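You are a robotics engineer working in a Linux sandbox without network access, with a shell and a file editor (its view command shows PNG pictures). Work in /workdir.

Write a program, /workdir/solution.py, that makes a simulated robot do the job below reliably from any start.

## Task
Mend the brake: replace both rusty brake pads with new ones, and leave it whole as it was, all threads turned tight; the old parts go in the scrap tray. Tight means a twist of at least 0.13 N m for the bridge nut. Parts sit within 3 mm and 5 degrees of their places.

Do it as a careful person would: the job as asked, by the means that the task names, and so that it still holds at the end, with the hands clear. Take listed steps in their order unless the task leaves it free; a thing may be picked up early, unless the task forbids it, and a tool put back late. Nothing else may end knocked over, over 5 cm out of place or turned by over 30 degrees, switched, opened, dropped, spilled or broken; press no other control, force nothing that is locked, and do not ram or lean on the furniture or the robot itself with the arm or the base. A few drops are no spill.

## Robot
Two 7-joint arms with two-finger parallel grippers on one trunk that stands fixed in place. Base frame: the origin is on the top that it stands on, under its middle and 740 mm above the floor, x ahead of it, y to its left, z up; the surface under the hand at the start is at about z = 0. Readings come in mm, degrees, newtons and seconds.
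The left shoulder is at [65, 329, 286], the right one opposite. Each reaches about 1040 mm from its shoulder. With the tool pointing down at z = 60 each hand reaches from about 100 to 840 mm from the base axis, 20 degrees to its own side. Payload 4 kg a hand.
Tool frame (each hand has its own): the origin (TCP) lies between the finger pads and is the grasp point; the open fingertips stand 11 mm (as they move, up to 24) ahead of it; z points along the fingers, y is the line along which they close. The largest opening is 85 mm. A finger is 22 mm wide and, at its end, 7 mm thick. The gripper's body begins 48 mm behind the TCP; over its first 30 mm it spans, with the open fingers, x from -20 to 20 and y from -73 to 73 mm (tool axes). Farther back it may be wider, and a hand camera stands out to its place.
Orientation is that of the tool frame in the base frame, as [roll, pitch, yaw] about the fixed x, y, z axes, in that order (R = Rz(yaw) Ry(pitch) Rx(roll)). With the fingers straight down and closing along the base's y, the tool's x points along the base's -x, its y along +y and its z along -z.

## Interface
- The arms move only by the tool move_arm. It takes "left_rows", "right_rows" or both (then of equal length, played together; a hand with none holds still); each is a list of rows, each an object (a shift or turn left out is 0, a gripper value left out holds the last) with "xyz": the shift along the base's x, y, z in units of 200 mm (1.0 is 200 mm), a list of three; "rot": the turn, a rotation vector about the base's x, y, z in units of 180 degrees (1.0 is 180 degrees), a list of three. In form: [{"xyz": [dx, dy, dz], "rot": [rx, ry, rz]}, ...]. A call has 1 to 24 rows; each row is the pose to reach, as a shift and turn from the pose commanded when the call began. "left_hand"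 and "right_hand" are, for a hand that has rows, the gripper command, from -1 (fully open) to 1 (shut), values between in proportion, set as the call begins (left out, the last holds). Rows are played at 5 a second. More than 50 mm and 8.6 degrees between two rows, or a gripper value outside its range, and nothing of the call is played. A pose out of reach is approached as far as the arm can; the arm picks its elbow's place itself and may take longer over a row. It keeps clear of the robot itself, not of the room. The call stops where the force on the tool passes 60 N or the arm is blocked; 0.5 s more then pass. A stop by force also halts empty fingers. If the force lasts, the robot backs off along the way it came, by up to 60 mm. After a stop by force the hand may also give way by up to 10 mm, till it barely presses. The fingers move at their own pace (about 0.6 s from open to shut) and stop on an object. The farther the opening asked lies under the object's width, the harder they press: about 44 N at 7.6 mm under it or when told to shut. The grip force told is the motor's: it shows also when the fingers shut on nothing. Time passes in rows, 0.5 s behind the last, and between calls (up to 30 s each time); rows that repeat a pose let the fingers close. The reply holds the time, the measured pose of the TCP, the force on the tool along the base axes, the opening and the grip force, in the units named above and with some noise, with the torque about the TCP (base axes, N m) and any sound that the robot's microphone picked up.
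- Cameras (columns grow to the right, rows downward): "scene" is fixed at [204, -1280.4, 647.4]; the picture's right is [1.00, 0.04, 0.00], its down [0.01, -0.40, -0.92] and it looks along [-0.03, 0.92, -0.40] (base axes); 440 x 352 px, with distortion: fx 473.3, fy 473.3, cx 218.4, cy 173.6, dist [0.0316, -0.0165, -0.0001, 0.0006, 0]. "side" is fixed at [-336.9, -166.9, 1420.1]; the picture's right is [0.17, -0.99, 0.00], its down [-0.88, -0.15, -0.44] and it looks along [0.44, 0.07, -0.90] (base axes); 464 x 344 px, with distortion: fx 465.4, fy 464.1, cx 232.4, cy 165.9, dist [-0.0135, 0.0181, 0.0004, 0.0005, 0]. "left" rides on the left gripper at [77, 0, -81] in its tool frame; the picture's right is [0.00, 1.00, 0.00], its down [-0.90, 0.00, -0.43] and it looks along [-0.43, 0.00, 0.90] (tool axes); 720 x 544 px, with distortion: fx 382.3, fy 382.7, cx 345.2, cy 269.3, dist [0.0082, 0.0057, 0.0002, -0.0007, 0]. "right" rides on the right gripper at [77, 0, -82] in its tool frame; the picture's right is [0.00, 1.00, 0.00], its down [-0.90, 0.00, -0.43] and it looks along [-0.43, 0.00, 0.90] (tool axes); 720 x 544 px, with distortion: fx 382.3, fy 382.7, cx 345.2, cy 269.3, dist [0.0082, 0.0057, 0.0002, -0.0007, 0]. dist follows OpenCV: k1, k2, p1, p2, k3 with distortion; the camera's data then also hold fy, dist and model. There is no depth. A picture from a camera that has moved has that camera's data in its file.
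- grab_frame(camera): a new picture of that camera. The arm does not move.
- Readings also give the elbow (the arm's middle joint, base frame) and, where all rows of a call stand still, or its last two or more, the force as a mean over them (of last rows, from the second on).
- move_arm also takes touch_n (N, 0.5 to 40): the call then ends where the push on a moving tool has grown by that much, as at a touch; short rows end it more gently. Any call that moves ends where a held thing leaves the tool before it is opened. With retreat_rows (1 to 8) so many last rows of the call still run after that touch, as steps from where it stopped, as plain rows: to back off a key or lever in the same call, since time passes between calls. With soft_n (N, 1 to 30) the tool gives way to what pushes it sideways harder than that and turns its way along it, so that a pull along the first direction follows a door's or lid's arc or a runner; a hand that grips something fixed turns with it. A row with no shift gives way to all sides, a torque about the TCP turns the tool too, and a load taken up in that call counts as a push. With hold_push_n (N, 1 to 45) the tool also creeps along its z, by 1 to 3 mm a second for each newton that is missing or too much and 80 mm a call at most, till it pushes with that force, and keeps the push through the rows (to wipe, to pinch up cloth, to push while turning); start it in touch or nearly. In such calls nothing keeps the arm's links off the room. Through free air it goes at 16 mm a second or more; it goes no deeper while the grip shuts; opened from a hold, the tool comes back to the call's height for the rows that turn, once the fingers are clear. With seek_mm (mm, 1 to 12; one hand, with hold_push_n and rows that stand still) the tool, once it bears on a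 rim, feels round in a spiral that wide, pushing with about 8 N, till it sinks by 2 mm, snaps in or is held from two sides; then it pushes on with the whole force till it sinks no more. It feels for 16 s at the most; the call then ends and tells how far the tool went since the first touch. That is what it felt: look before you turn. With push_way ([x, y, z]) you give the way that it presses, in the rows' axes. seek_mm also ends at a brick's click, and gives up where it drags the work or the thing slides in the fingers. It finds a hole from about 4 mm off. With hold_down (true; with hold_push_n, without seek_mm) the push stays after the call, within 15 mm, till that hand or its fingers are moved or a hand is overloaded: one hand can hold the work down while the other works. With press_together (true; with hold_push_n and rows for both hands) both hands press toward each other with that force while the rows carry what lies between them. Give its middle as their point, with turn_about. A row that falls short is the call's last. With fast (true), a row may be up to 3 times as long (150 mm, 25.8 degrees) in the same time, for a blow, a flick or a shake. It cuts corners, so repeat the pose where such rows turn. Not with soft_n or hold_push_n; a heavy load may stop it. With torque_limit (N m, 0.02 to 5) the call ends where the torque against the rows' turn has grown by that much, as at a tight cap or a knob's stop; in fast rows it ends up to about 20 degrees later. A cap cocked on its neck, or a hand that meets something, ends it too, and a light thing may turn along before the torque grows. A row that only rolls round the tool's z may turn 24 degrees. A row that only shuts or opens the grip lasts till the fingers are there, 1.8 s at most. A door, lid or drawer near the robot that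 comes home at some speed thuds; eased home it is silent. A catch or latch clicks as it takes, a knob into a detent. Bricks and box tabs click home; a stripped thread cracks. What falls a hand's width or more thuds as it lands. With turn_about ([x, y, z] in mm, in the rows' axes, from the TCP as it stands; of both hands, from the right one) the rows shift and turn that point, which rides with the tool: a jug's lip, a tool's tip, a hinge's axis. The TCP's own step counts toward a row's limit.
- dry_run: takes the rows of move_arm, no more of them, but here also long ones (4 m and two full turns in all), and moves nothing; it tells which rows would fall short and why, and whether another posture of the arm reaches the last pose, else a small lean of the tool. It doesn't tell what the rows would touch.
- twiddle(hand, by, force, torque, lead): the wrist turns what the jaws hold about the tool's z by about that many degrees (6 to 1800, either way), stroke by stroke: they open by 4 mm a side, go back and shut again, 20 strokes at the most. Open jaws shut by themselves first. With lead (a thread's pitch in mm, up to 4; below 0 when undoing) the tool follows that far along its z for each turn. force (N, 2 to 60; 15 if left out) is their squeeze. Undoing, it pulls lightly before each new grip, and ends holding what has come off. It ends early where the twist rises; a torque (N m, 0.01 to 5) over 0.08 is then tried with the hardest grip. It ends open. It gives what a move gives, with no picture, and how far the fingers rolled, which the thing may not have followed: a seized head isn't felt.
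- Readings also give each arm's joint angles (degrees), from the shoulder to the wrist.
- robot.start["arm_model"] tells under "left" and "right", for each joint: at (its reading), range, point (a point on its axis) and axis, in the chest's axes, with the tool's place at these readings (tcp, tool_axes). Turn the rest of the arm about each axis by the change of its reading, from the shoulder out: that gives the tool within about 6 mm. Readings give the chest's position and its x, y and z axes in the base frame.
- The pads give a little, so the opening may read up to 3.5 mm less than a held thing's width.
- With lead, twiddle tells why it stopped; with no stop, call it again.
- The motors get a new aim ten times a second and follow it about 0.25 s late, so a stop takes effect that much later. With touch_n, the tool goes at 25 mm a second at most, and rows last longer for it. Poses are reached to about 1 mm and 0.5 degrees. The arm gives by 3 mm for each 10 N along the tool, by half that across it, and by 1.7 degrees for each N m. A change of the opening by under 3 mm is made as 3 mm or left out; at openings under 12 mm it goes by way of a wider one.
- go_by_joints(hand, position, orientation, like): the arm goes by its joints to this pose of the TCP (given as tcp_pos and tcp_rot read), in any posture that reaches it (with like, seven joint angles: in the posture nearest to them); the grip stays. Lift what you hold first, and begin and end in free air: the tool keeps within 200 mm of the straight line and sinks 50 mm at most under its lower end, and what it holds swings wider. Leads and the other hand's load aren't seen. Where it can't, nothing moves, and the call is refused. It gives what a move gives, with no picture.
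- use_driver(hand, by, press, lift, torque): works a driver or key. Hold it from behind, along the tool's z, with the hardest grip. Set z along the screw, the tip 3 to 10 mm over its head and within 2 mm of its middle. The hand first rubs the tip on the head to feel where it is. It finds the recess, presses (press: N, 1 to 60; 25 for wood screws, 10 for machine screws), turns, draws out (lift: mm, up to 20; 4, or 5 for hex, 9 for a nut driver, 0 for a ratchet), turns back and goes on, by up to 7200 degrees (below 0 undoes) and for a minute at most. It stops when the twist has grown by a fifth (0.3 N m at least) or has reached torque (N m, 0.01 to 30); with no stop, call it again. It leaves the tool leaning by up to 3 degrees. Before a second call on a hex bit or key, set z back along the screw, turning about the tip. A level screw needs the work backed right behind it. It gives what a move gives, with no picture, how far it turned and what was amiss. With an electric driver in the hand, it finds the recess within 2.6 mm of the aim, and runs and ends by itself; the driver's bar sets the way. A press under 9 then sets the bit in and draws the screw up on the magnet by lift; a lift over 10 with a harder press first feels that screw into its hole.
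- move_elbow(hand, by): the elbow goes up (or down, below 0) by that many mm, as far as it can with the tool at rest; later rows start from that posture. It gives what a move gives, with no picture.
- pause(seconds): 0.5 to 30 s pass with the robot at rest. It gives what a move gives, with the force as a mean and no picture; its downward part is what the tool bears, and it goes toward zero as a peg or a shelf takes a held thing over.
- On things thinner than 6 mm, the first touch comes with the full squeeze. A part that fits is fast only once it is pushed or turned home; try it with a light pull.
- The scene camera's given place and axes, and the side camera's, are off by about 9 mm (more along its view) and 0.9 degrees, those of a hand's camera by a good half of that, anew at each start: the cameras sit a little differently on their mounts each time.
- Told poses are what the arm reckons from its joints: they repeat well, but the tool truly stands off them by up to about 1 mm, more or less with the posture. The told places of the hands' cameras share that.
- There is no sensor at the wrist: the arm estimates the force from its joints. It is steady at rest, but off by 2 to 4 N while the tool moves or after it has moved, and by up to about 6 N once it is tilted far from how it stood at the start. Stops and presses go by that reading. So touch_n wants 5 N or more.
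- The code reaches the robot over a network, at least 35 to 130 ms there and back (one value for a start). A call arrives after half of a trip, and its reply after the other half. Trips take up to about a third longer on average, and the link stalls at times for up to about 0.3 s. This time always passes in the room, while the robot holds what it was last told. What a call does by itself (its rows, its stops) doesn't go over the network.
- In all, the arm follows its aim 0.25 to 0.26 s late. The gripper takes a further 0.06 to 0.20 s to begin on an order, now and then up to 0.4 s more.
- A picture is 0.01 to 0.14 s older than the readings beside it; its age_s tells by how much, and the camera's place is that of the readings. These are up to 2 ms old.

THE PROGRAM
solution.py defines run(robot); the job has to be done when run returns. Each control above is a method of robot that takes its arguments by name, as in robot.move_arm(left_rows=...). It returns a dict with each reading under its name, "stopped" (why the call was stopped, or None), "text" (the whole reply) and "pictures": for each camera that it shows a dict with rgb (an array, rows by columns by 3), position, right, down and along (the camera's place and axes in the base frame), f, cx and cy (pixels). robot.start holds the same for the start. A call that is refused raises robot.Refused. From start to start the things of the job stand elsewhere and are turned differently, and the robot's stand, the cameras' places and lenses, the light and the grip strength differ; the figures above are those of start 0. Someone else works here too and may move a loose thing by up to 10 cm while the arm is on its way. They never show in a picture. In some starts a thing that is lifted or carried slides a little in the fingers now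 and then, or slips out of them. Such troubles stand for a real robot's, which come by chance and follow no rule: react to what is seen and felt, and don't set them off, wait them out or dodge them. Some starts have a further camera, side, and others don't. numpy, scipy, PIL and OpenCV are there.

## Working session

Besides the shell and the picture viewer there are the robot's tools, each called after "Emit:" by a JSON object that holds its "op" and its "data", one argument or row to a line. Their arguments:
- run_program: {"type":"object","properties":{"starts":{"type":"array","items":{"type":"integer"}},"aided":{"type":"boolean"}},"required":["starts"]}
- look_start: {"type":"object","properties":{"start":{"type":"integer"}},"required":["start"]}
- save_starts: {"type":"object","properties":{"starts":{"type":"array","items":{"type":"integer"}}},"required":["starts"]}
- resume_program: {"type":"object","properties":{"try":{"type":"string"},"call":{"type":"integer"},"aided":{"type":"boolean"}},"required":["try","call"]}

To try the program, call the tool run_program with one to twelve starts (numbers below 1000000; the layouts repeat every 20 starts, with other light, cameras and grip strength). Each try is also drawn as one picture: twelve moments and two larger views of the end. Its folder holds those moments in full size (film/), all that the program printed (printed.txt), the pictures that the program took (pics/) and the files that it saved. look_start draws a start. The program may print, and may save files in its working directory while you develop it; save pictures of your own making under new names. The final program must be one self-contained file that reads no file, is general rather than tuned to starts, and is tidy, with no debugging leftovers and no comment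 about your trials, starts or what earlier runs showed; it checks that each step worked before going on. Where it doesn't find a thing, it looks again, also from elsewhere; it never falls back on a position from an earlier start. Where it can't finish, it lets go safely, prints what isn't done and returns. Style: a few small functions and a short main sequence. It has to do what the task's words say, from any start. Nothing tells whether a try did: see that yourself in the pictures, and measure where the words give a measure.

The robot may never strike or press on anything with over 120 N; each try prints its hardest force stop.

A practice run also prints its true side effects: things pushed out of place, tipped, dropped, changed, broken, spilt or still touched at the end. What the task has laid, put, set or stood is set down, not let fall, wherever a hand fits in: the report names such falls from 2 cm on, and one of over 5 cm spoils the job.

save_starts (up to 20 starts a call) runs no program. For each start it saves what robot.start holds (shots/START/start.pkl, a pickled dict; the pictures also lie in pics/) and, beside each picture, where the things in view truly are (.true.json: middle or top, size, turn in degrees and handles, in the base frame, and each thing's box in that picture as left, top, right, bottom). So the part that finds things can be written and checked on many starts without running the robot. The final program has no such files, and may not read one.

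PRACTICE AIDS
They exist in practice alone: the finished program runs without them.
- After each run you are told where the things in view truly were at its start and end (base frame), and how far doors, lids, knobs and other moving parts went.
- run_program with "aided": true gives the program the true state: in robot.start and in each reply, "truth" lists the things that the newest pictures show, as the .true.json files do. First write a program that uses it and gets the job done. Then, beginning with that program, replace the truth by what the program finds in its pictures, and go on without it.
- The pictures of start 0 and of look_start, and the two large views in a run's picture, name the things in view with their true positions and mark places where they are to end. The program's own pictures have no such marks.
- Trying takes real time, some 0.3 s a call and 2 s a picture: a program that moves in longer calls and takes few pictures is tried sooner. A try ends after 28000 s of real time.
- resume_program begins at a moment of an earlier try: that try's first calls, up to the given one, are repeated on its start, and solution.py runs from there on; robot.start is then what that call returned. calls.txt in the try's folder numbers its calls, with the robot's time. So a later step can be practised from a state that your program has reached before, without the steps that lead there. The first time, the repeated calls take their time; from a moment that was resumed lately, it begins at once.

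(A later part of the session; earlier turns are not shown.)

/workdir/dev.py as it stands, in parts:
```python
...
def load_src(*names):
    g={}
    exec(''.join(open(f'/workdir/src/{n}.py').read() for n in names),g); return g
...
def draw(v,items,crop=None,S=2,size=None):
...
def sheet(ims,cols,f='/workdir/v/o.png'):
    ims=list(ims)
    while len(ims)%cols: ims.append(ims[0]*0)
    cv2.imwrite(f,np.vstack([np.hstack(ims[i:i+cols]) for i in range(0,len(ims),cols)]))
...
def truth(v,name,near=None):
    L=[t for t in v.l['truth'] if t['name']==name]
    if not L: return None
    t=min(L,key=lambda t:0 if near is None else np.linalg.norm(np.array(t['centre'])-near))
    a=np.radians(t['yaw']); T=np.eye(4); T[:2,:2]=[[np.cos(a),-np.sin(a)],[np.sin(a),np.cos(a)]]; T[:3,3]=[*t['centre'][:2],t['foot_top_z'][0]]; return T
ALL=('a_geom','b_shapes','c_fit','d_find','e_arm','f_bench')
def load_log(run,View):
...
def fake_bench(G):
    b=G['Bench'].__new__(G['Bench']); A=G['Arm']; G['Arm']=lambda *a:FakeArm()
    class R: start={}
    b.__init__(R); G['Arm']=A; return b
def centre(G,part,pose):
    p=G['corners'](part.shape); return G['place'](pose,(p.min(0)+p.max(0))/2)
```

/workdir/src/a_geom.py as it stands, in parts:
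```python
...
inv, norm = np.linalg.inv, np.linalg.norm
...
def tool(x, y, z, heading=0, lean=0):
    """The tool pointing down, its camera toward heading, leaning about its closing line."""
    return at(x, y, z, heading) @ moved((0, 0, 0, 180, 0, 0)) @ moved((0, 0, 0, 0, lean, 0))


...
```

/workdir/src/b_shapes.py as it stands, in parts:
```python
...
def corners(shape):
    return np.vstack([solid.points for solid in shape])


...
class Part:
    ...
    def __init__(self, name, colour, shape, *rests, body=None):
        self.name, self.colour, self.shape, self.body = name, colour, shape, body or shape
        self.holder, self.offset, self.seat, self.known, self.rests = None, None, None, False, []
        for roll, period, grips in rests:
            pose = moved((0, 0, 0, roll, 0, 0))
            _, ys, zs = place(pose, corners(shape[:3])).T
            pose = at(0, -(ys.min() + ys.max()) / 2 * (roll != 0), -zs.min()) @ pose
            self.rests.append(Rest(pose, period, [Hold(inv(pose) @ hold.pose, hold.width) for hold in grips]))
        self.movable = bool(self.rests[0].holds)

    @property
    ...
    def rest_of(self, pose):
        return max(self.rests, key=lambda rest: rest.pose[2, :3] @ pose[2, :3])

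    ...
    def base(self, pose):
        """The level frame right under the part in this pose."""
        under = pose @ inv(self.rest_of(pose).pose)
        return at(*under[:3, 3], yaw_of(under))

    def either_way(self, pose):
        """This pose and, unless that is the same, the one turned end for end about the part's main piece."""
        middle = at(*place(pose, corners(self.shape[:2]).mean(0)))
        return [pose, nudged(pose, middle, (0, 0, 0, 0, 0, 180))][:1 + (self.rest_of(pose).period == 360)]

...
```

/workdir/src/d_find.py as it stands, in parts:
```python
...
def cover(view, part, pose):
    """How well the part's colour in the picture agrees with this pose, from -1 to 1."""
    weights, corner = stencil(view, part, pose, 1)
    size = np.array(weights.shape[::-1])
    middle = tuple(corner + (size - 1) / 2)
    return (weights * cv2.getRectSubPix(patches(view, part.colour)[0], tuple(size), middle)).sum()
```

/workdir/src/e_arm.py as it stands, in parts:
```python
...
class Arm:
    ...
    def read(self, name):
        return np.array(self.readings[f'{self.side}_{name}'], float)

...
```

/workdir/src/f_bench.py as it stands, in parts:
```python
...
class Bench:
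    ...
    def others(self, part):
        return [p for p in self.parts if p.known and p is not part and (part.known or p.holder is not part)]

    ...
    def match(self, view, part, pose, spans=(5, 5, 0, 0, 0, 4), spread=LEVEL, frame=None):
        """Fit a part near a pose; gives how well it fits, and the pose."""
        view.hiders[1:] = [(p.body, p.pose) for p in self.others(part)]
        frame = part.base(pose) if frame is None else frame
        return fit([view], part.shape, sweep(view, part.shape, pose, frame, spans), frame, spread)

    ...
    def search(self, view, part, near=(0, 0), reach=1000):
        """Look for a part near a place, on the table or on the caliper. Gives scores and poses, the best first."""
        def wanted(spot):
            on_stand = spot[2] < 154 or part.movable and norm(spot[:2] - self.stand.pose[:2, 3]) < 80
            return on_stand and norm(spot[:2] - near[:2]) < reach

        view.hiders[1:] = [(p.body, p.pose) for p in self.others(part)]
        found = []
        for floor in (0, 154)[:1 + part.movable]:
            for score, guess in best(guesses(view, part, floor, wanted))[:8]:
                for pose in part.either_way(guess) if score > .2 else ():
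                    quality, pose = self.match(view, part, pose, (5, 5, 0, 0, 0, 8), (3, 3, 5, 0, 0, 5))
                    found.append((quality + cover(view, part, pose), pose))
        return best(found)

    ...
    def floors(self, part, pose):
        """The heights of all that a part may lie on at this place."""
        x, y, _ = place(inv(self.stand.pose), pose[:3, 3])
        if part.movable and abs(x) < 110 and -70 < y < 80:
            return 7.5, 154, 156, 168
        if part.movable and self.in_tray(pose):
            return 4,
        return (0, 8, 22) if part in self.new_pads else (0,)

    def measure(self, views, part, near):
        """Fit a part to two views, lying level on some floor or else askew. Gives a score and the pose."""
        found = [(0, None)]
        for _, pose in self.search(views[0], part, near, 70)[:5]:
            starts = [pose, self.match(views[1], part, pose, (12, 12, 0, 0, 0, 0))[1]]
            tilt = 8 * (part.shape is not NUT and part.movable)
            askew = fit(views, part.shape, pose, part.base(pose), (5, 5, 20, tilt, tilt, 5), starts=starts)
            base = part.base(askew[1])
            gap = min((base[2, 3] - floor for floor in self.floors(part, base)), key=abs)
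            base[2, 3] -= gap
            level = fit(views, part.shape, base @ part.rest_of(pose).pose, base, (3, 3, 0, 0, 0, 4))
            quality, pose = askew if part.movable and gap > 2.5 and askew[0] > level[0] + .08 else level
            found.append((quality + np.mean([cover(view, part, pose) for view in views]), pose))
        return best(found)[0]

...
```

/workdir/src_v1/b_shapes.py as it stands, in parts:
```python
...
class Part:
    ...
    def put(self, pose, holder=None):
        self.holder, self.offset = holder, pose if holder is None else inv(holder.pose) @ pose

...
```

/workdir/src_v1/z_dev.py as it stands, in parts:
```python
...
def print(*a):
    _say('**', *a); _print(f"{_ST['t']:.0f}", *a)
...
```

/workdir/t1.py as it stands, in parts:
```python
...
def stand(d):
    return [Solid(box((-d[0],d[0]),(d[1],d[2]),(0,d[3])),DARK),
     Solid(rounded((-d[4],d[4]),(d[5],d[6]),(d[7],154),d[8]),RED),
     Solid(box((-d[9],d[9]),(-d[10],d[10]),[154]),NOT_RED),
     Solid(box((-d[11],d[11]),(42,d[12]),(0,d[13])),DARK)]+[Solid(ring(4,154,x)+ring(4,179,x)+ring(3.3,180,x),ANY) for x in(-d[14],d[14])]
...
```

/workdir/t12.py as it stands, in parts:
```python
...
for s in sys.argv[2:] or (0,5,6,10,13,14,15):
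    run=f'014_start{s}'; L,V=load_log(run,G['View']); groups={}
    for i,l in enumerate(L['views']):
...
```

View /workdir/v/q.png

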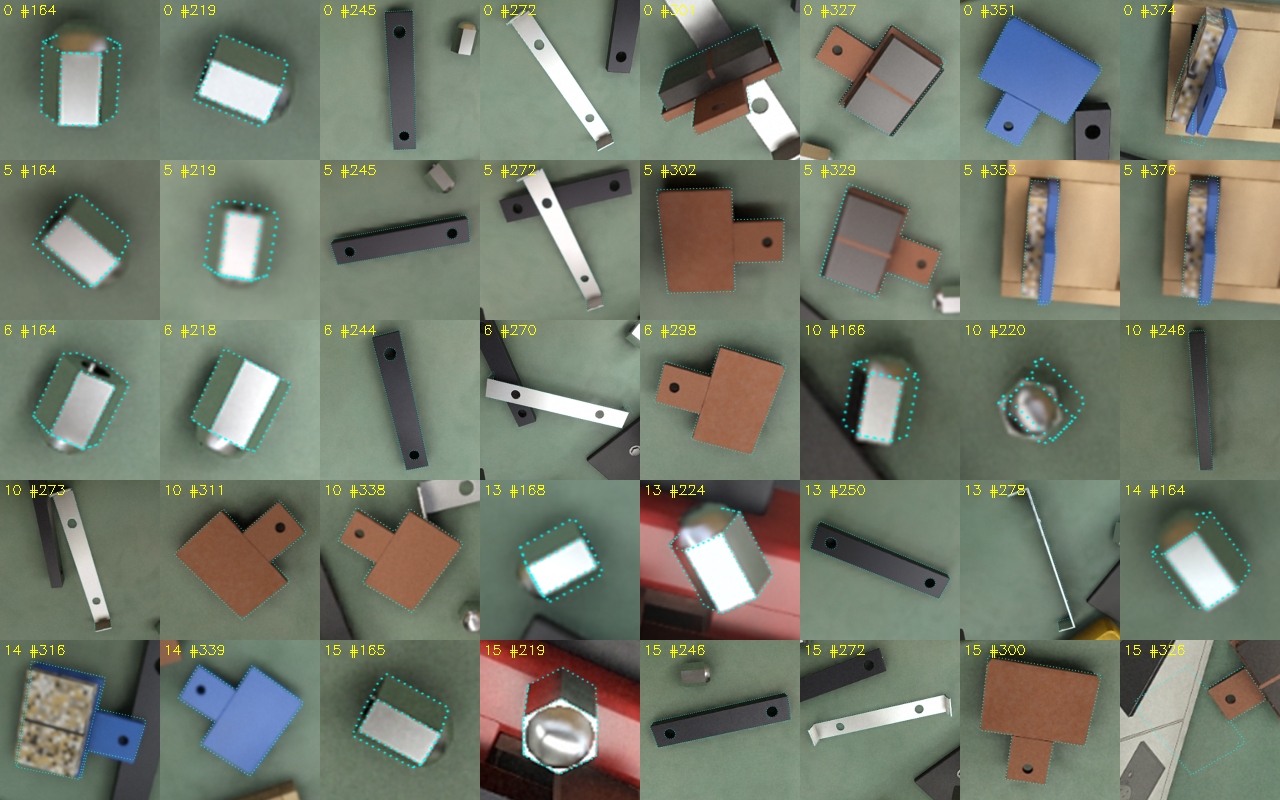

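View /workdir/v/p.png

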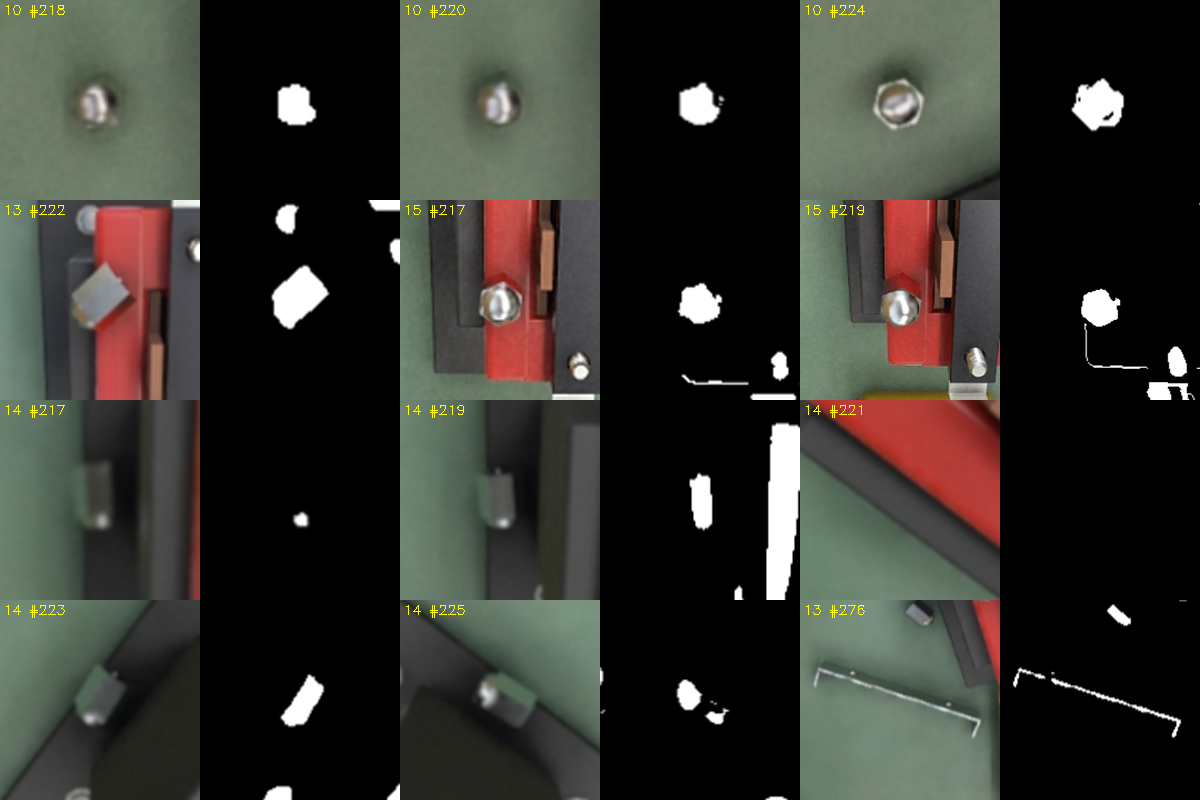

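```bash
cd /workdir && cat > t14.py <<'E'
from dev import *
G=load_src(*ALL); norm=np.linalg.norm
s,name,ns=sys.argv[1],sys.argv[2],list(map(int,sys.argv[3:]))
L,V=load_log(f'014_start{s}',G['View']); b=fake_bench(G)
part={'nut':b.nuts[0],'bridge':b.bridge,'clip':b.clip,'old':b.old_pads[0],'new':b.new_pads[0]}[name]
f=[f for f in L['fits'] if f['name']=='brake' and f['n']<ns[0] and f['q']>.5][-1]; b.stand.put(f['pose'])
c=np.array(list(map(float,V[ns[-1]].l['tag'].split()[-3:]))); ims=[]
for n in ns:
    v=V[n]; v.hiders[1:]=[(p.body,p.pose) for p in b.others(part)]
    print('view',n,v.tool[:3,3])
    for sc,g in G['best'](G['guesses'](v,part,0,lambda sp:norm(sp[:2]-c[:2])<70))[:5]:
        k=[i for i,x in enumerate(part.rests) if x is part.rest_of(g)][0]
        for p in part.either_way(g):
            q,p=b.match(v,part,p,(5,5,0,0,0,8),(3,3,5,0,0,5)); cv=G['cover'](v,part,p)
            print(f'  rest{k} guess {sc:.2f} err',(centre(G,part,g)-c).round(1),f'q {q:.2f} cover {cv:.2f}',(centre(G,part,p)-c).round(1),round(G['yaw_of'](part.base(p))))
            im=draw(v,[(part.shape,p)],160,S=4); cv2.putText(im,f"{n} {q:.2f} {cv:.2f}",(3,14),0,.45,(0,255,255),1); ims.append(im)
sheet(ims,8)
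E
python3 t14.py 10 nut 218 220 222 224 226
```

```text
view 218 [410.6 129.9 399. ]
  rest0 guess 0.59 err [ 0.6 -0.2  0. ] q 0.32 cover 0.52 [ 4.  -0.3  0. ] 40
  rest1 guess 0.58 err [ 1.  -2.  -3.4] q 0.31 cover 0.57 [ 1.3 -0.1 -3.8] 170
  rest1 guess 0.58 err [ 1.  -2.  -3.4] q 0.33 cover 0.47 [ 0.4 -4.9 -3.8] -10
view 220 [478.7 131.2 259.9]
  rest0 guess 0.66 err [ 1.  -0.6  0. ] q 0.41 cover 0.41 [ 2.7 -3.5  0.2] 10
  rest1 guess 0.61 err [ 1.  -0.6 -3.4] q 0.27 cover 0.60 [ 0.8  0.5 -2.6] -160
  rest1 guess 0.61 err [ 1.  -0.6 -3.4] q 0.28 cover 0.46 [ 2.3 -4.5 -2.8] 12
view 222 [477.5 130.2 239.9]
  rest0 guess 0.73 err [0.9 0.5 0. ] q 0.32 cover 0.38 [ 5.1 -2.4 -0.2] 30
  rest1 guess 0.65 err [ 2.1 -1.  -3.4] q 0.33 cover 0.65 [ 1.3  0.2 -3. ] -160
  rest1 guess 0.65 err [ 2.1 -1.  -3.4] q 0.23 cover 0.50 [ 3.1 -4.5 -3. ] 20
view 224 [477.8 130.9 239.6]
  rest0 guess 0.93 err [-0.2  0.7  0. ] q 0.57 cover 0.78 [ 0.4 -1.2 -0.3] 20
  rest1 guess 0.61 err [-1.   3.  -3.4] q 0.54 cover 0.60 [-0.4  3.3 -3.8] -160
  rest1 guess 0.61 err [-1.   3.  -3.4] q 0.51 cover 0.50 [ 1.2 -1.3 -3.9] 20
view 226 [477.9 131.4 240.6]
  rest0 guess 0.81 err [-0.3 -0.2  0. ] q 0.64 cover 0.79 [ 0.6  0.3 -0.6] 20
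  rest1 guess 0.62 err [ 0.8 -1.6 -3.4] q 0.42 cover 0.46 [ 2.8  0.5 -3.8] -90
  rest1 guess 0.62 err [ 0.8 -1.6 -3.4] q 0.41 cover 0.24 [ 7.8  0.4 -3.7] 90
```

View /workdir/v/o.png

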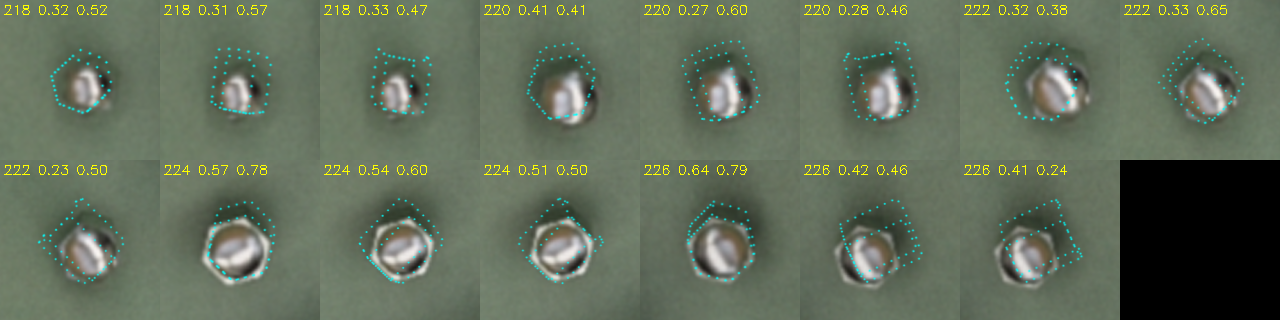

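```bash
cd /workdir && python3 - <<'E'
p='src/f_bench.py'; s=open(p).read()
s=s.replace("return 7.5, 154, 156, 168","return 7.5, 154")
s=s.replace('''        found = []
        for floor in (0, 154)[:1 + part.movable]:''','''        slack, found = min(5, part.size / 16), []
        for floor in (0, 154)[:1 + part.movable]:''')
s=s.replace("quality, pose = self.match(view, part, pose, (5, 5, 0, 0, 0, 8), (3, 3, 5, 0, 0, 5))","quality, pose = self.match(view, part, pose, (slack, slack, 0, 0, 0, 8), (slack, slack, 5, 0, 0, 5))")
s=s.replace("""            starts = [pose, self.match(views[1], part, pose, (12, 12, 0, 0, 0, 0))[1]]
""","""            starts = [pose, max((self.match(views[1], part, pose, (span, span, 0, 0, 0, 0)) for span in (1, 5, 12)),
                                key=lambda f: f[0] + cover(views[1], part, f[1]))[1]]
""")
s=s.replace("askew[0] > level[0] + .08","askew[0] > level[0] + .12")
open(p,'w').write(s)
p='src/b_shapes.py'; s=open(p).read()
s=s.replace("        self.movable = bool(self.rests[0].holds)\n","        self.movable, self.size = bool(self.rests[0].holds), np.ptp(corners(shape), axis=0).max()\n")
open(p,'w').write(s)
E
python3 t12.py "" 2>&1 | cut -c1-190
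```

```text
0 #164 bridge nu tilt90 z9 far ['1.49'] false ['1.01', '0.97'] 1.0s | q1.44 rest1 err[-0.1  0.4 -0.4] floor 0.0 askew 0 0.7s
0 #219 bridge nu tilt90 z9 far ['1.24'] false ['0.72', '0.62'] 0.8s | q1.42 rest1 err[-0.1 -0.2 -0.4] floor 0.0 askew 0 0.7s
0 #245 black cal tilt0 z6 far ['1.63'] false ['0.82', '0.69'] 0.7s | q1.71 rest0 err[-0.2  0.5 -0. ] floor 0.0 askew 0 0.6s
0 #272 pad retai tilt0 z10 far ['1.81'] false ['1.05', '1.00'] 2.1s | q1.82 rest0 err[-0.9  0.2  0. ] floor 0.0 askew 0 1.3s
0 #301 rusty bra tilt0 z36 far ['1.51'] false ['0.34'] 0.5s | q1.58 rest0 err[ 0.3 -0.6  1.2] floor 3.2 askew 0 1.0s
0 #327 rusty bra tilt90 z7 far ['1.21'] false ['0.72', '0.72'] 1.1s | q1.41 rest1 err[-0.6  0.1  0. ] floor 0.0 askew 0 1.4s
0 #351 new brake tilt90 z7 far ['1.85'] false ['0.75', '-0.01'] 0.3s | q1.88 rest2 err[-0.8 -0.1  0. ] floor 0.0 askew 0 1.1s
0 #374 new brake tilt0 z56 far ['1.67'] false ['0.63', '0.34'] 0.5s | q1.67 rest0 err[-0.3  0.5 -0. ] floor 22.0 askew 0 0.9s
5 #164 bridge nu tilt90 z9 far ['1.26'] false ['1.11', '1.02'] 0.9s | q1.49 rest1 err[ 0.3 -1.  -0.4] floor 0.0 askew 0 0.7s
5 #219 bridge nu tilt90 z9 far ['1.41'] false ['0.87', '0.72'] 0.6s | q1.48 rest1 err[-1.  -0.7 -0.4] floor 0.0 askew 0 0.7s
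5 #245 black cal tilt0 z6 far ['1.41'] false ['0.86', '0.61'] 0.8s | q1.65 rest0 err[-0.2 -0.4  0. ] floor 0.0 askew 0 0.6s
5 #272 pad retai tilt6 z19 far ['1.79'] false ['0.78', '0.71'] 3.2s | q0.97 rest0 err[-3.4 10.6 -9. ] floor 0.0 askew 0 1.3s
5 #302 rusty bra tilt90 z7 far ['1.58'] false ['0.89', '0.86'] 2.2s | q1.71 rest2 err[ 0.2 -0.5  0. ] floor 0.0 askew 0 1.1s
5 #329 rusty bra tilt90 z7 far ['1.26'] false ['0.45', '0.38'] 1.6s | q1.30 rest1 err[-0.1 -0.7  0. ] floor 0.0 askew 0 1.1s
5 #353 new brake tilt0 z42 far [] false [] 0.1s | q1.42 rest0 err[-1.3 -0.2  0. ] floor 8.0 askew 0 1.0s
5 #376 new brake tilt0 z42 far ['1.22'] false [] 0.3s | q1.42 rest0 err[-1.  -0.8  0. ] floor 8.0 askew 0 1.0s
6 #164 bridge nu tilt90 z9 far ['1.15'] false ['1.03', '1.00'] 1.1s | q1.56 rest1 err[-0.1  0.3 -0.4] floor 0.0 askew 0 0.7s
6 #218 bridge nu tilt90 z9 far ['1.38'] false ['0.97', '0.94'] 1.2s | q1.61 rest1 err[ 11.6 -51.9  -0.4] floor 0.0 askew 0 1.2s
6 #244 black cal tilt180 z6 far ['1.73'] false ['0.78', '0.66'] 0.9s | q1.80 rest0 err[-0.4  0.5  0. ] floor 0.0 askew 0 0.6s
6 #270 pad retai tilt180 z10 far ['1.85'] false ['1.11', '1.09'] 4.2s | q1.79 rest2 err[-0.4 -3.5  6.6] floor 6.8 askew 10 1.4s
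6 #298 rusty bra tilt90 z7 far ['1.72'] false ['1.33', '0.87'] 0.9s | q1.71 rest2 err[-0.   0.8  0. ] floor 0.0 askew 0 1.1s
10 #166 bridge nu tilt90 z9 far ['1.33'] false ['1.19', '1.14'] 0.9s | q1.36 rest1 err[ 0.6  1.  -0.4] floor 0.0 askew 0 1.2s
10 #220 bridge nu tilt0 z12 far ['0.86'] false ['0.99', '0.84'] 0.9s | q1.33 rest0 err[0.7 0.3 0. ] floor 0.0 askew 0 0.7s
10 #246 black cal tilt90 z11 far ['1.51'] false ['0.75', '0.63'] 0.6s | q1.42 rest1 err[-0.5  0.3  0. ] floor 0.0 askew 0 0.6s
10 #273 pad retai tilt0 z10 far ['1.86'] false ['0.80', '0.76'] 2.3s | q1.69 rest0 err[-0.   0.5  0. ] floor 0.0 askew 0 1.4s
10 #311 rusty bra tilt90 z7 far ['1.83'] false ['0.65', '0.62'] 2.3s | q1.69 rest2 err[ 0.2 -0.3  0. ] floor 0.0 askew 0 1.1s
10 #338 rusty bra tilt90 z12 far ['1.79'] false ['0.78', '0.39'] 1.5s | q1.62 rest2 err[-0.4  0.6  1.1] floor 6.3 askew 12 1.1s
13 #168 bridge nu tilt90 z9 far ['1.57'] false ['1.05', '1.04'] 0.9s | q1.50 rest1 err[-0.5 -0.2 -0.4] floor 0.0 askew 0 0.6s
13 #224 bridge nu tilt90 z163 far ['1.05'] false ['0.85', '0.84'] 1.2s | q0.90 rest1 err[-0.   1.2 -0.4] floor 154.0 askew 0 0.8s
13 #250 black cal tilt180 z6 far ['1.66'] false ['0.74', '0.60'] 1.1s | q1.73 rest0 err[-0.   0.9  0. ] floor 0.0 askew 0 0.5s
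13 #278 pad retai tilt90 z10 far [] false ['1.00', '0.93'] 1.8s | q1.18 rest1 err[-0.4  0.2  0. ] floor 0.0 askew 0 1.2s
14 #164 bridge nu tilt90 z9 far ['1.41'] false ['1.02', '0.96'] 1.1s | q1.42 rest1 err[ 0.1 -0.3 -0.4] floor 0.0 askew 0 0.6s
14 #219 bridge nu tilt90 z17 far [] false ['0.88', '0.76'] 0.9s | q0.00
14 #316 new brake tilt78 z13 far ['1.27'] false [] 0.3s | q1.29 rest1 err[-1.6 -1.2  2. ] floor 8.0 askew 0 1.2s
14 #339 new brake tilt90 z7 far ['1.85'] false ['0.88', '0.82'] 0.5s | q1.88 rest2 err[-0.5 -0.8  0. ] floor 0.0 askew 0 1.1s
15 #165 bridge nu tilt90 z9 far ['1.21'] false ['1.14', '1.04'] 1.0s | q1.52 rest1 err[-1.   0.4 -0.4] floor 0.0 askew 0 0.7s
15 #219 bridge nu tilt0 z166 far ['1.38'] false ['0.98', '0.97'] 0.8s | q0.95 rest0 err[-0.9  0.1  0. ] floor 154.0 askew 0 1.3s
15 #246 black cal tilt180 z6 far ['1.72'] false ['0.66', '0.55'] 1.1s | q1.68 rest0 err[-0.8 -0.2  0. ] floor 0.0 askew 0 0.6s
15 #272 pad retai tilt0 z10 far ['1.86'] false ['1.04', '0.82'] 3.0s | q1.70 rest0 err[-1.   0.6  0. ] floor 0.0 askew 0 1.2s
15 #300 rusty bra tilt90 z7 far ['1.37'] false ['0.98', '0.96'] 1.4s | q1.73 rest2 err[-0.2 -0.3  0. ] floor 0.0 askew 0 1.1s
15 #326 rusty bra tilt90 z7 far [] false ['0.83', '0.79'] 1.7s | q0.79 rest1 err[23.  34.6  0. ] floor 0.0 askew 0 1.0s
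```

```bash
cd /workdir && python3 t14.py 13 clip 276 278 280; cp v/o.png v/a.png; python3 t14.py 6 clip 270 272 274 276 | grep -v "q 0.[0-3]"; cp v/o.png v/b.png;  python3 t14.py 5 clip 272 274 276 278| grep -v "q 0.[0-3]"; python3 - <<'E'
import cv2,numpy as np
cv2.imwrite('/workdir/v/o.png',np.vstack([cv2.imread(f'/workdir/v/{n}.png') for n in 'abo']))
E
```

```text
view 276 [269.1 -31.6 399.7]
  rest0 guess 0.28 err [-62.  -96.7   0. ] q 0.21 cover 0.17 [-67.2 -98.9   0.2] 24
  rest1 guess 0.26 err [-73. -51.  -0.] q 0.29 cover 0.09 [-73.2 -53.5  -0.1] -97
  rest1 guess 0.26 err [-73. -51.  -0.] q 0.11 cover -0.01 [-48.5  22.8   0. ] 88
  rest2 guess 0.23 err [-76.4 -96.5   0. ] q 0.29 cover 0.07 [-79.9 -98.3   0.2] 79
view 278 [322.1 121.3 261.3]
  rest1 guess 0.41 err [0.9 1.7 0. ] q 0.61 cover 0.44 [ 0.7  0.4 -3.4] 159
  rest1 guess 0.41 err [0.9 1.7 0. ] q 0.16 cover 0.07 [ 70.5 -37.8  -0.5] -15
  rest0 guess 0.23 err [-85.1 -66.8   0. ] q 0.13 cover 0.19 [-86.8 -65.2   0.3] 165
  rest2 guess 0.21 err [-84.8 -70.    0. ] q 0.11 cover 0.18 [-82.3 -65.4  -0.1] 165
view 280 [320.  122.1 150.2]
  rest1 guess 0.31 err [0.7 1.5 0. ] q 0.88 cover 0.34 [-0.6  0.2  0.6] 159
  rest1 guess 0.31 err [0.7 1.5 0. ] q 0.14 cover 0.00 [ 69.2 -36.3  -0.2] -18
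  rest0 guess 0.18 err [-16.2 -84.3   0. ] q 0.04 cover 0.12 [-17.6 -85.    0.5] 172
  rest2 guess 0.17 err [-17.  -87.4   0. ] q 0.06 cover 0.08 [-15.9 -86.9   0. ] 170
view 270 [364.6  28.1 260.9]
  rest0 guess 0.92 err [-2.5  2.2  0. ] q 0.80 cover 0.95 [-2.9  2.   2.6] 31
  rest2 guess 0.89 err [-0.6 -1.6  0. ] q 0.88 cover 0.90 [-3.2 -1.3 -2.4] 30
  rest1 guess 0.57 err [ 1.3 -1.6  0. ] q 0.51 cover 0.59 [-0.4 -0.3 -0.7] 31
view 272 [365.6  27.8 149.6]
  rest0 guess 0.65 err [2.8 2.3 0. ] q 0.78 cover 0.65 [ 0.1  0.7 12.1] 31
  rest2 guess 0.62 err [4.1 0.9 0. ] q 0.89 cover 0.52 [ 3.1  1.8 -1. ] 31
  rest1 guess 0.49 err [-0.1  2.3  0. ] q 0.48 cover -0.20 [ 1.1 -1.9 -0.2] -149
view 274 [364.7  28.7 148.9]
  rest0 guess 0.89 err [-2.2  5.5  0. ] q 0.46 cover 0.94 [-2.1  5.4  3.1] 31
  rest2 guess 0.87 err [-2.1 -0.1  0. ] q 0.88 cover 0.94 [-1.   2.2 -4.3] 31
  rest1 guess 0.65 err [ 0.8 -3.   0. ] q 0.48 cover 0.56 [-1.   0.3 -0.4] 31
view 276 [365.3  27.6 150.5]
  rest0 guess 0.71 err [-3.3 -3.4  0. ] q 0.81 cover 0.73 [-1.3 -1.4 14.8] 31
  rest2 guess 0.67 err [-4.7 -2.   0. ] q 0.90 cover 0.61 [-3.4 -2.2 -0.1] 31
  rest1 guess 0.50 err [-4.8 -4.9  0. ] q 0.49 cover -0.21 [-2.2  1.  -0.1] 31
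view 272 [452.6 197.9 259.2]
  rest0 guess 0.92 err [-0.1  4.  -9. ] q 0.86 cover 0.93 [ 1.2  3.7 -6.3] 10
  rest2 guess 0.88 err [ 1.8  0.2 -9. ] q 0.86 cover 0.88 [  1.6   0.7 -11.2] 10
  rest1 guess 0.61 err [-0.1  4.  -9. ] q 0.47 cover -0.22 [ 3.  -1.7 -8.8] -170
view 274 [451.5 198.1 149.9]
  rest0 guess 0.90 err [ 1.5  7.2 -9. ] q 0.79 cover 0.87 [-1.3  7.2 -7.9] 9
  rest2 guess 0.82 err [ 2.   2.7 -9. ] q 0.69 cover 0.84 [  0.5   3.9 -14.6] 9
  rest1 guess 0.67 err [-0. -3. -9.] q 0.40 cover 0.50 [ -1.5   1.8 -10.8] 10
view 276 [452.3 197.9 149.9]
  rest0 guess 0.87 err [-8.3 11.4 -9. ] q 0.74 cover 0.93 [-5.7 10.5 -9.4] 5
  rest2 guess 0.80 err [-4.9  8.1 -9. ] q 0.68 cover 0.94 [ -3.6   8.1 -13. ] 5
  rest1 guess 0.52 err [-9.7 14.  -9. ] q 0.56 cover 0.58 [-5.9 10.5 -9.8] -175
view 278 [451.6 198.4 150.6]
  rest0 guess 0.90 err [-4.6 12.6 -9. ] q 0.83 cover 0.97 [-4.9 11.8 -6. ] 1
  rest2 guess 0.87 err [-5.1 16.9 -9. ] q 0.68 cover 0.88 [ -5.4  14.2 -13.2] 1
  rest1 guess 0.59 err [-5.4 10.7 -9. ] q 0.48 cover 0.55 [-4.3 11.2 -8.9] 1
```

View /workdir/v/o.png

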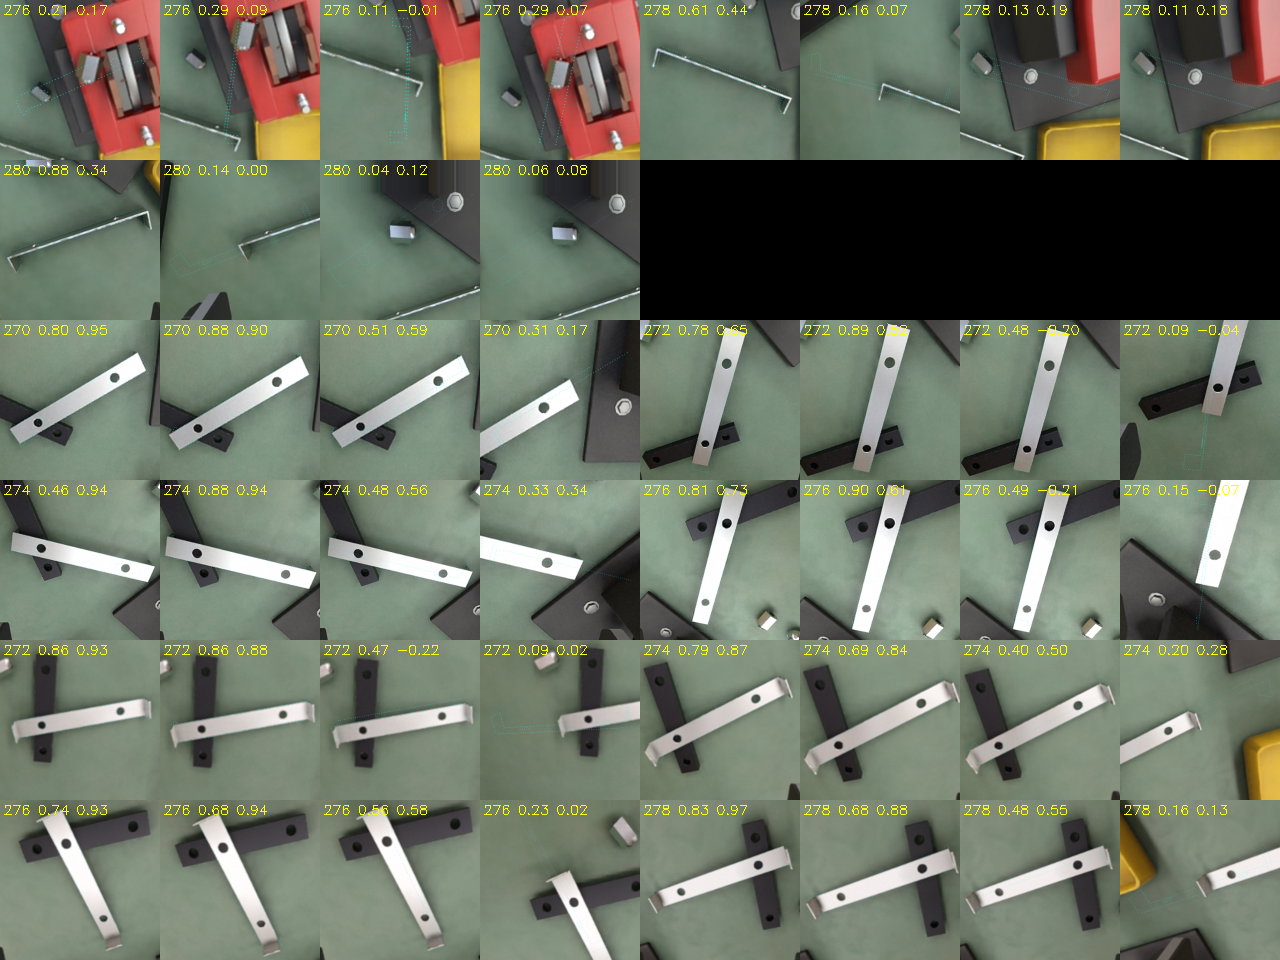

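```bash
cd /workdir && python3 - <<'E'
from dev import *
G=load_src(*ALL); norm=np.linalg.norm
L,V=load_log('014_start6',G['View']); b=fake_bench(G); part=b.clip
f=[f for f in L['fits'] if f['name']=='brake' and f['n']<270 and f['q']>.5][-1]; b.stand.put(f['pose'])
for n in (270,272,274,276): print([ (t['centre'],t['yaw'],t['tilt'],t['foot_top_z']) for t in V[n].l['truth'] if 'clip' in t['name']])
c=np.array([t['centre'] for t in V[272].l['truth'] if 'clip' in t['name']][0],float)
vs=[V[n] for n in (272,274,276)]
P=[[p for q,p in b.search(v,part,c,70) if part.rest_of(p) is part.rests[2]][0] for v in vs]
for sel in ((0,1),(0,2),(1,2),(0,1,2)):
    for tilt in (0,8):
        q,p=G['fit']([vs[i] for i in sel],part.shape,P[0],part.base(P[0]),(5,5,20,tilt,tilt,5),starts=[P[i] for i in sel])
        print(sel,tilt,round(q,2),(centre(G,part,p)-c).round(1),p[2,:3].round(2),p[2,3].round(1))
sheet([draw(v,[(part.shape,p)],420,S=3) for v in vs],3)
E
```

```text
[([365.0, 28.0, 10.0], -149.0, 180, [0.0, 20.0])]
[([365.0, 28.0, 10.0], -149.0, 180, [0.0, 20.0])]
[([365.0, 28.0, 10.0], -149.0, 180, [0.0, 20.0])]
[([365.0, 28.0, 10.0], -149.0, 180, [0.0, 20.0])]
(0, 1) 0 0.68 [-0.2 -0.5  2.3] [ 0.  0. -1.] 22.3
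(0, 1) 8 0.87 [-0.1 -2.3  4.4] [ 0.    0.15 -0.99] 24.3
(0, 2) 0 0.9 [ 3.5  1.9 -0.2] [ 0.  0. -1.] 19.8
(0, 2) 8 0.92 [ 3.9  1.6 -0.2] [ 0.    0.05 -1.  ] 19.8
(1, 2) 0 0.72 [-0.   0.   1.5] [ 0.  0. -1.] 21.5
(1, 2) 8 0.91 [ 1.1 -0.4  2.4] [ 0.    0.12 -0.99] 22.3
(0, 1, 2) 0 0.75 [-0.4 -0.3  1.5] [ 0.  0. -1.] 21.5
(0, 1, 2) 8 0.85 [ 0.1 -1.1  2.5] [ 0.    0.12 -0.99] 22.4
```

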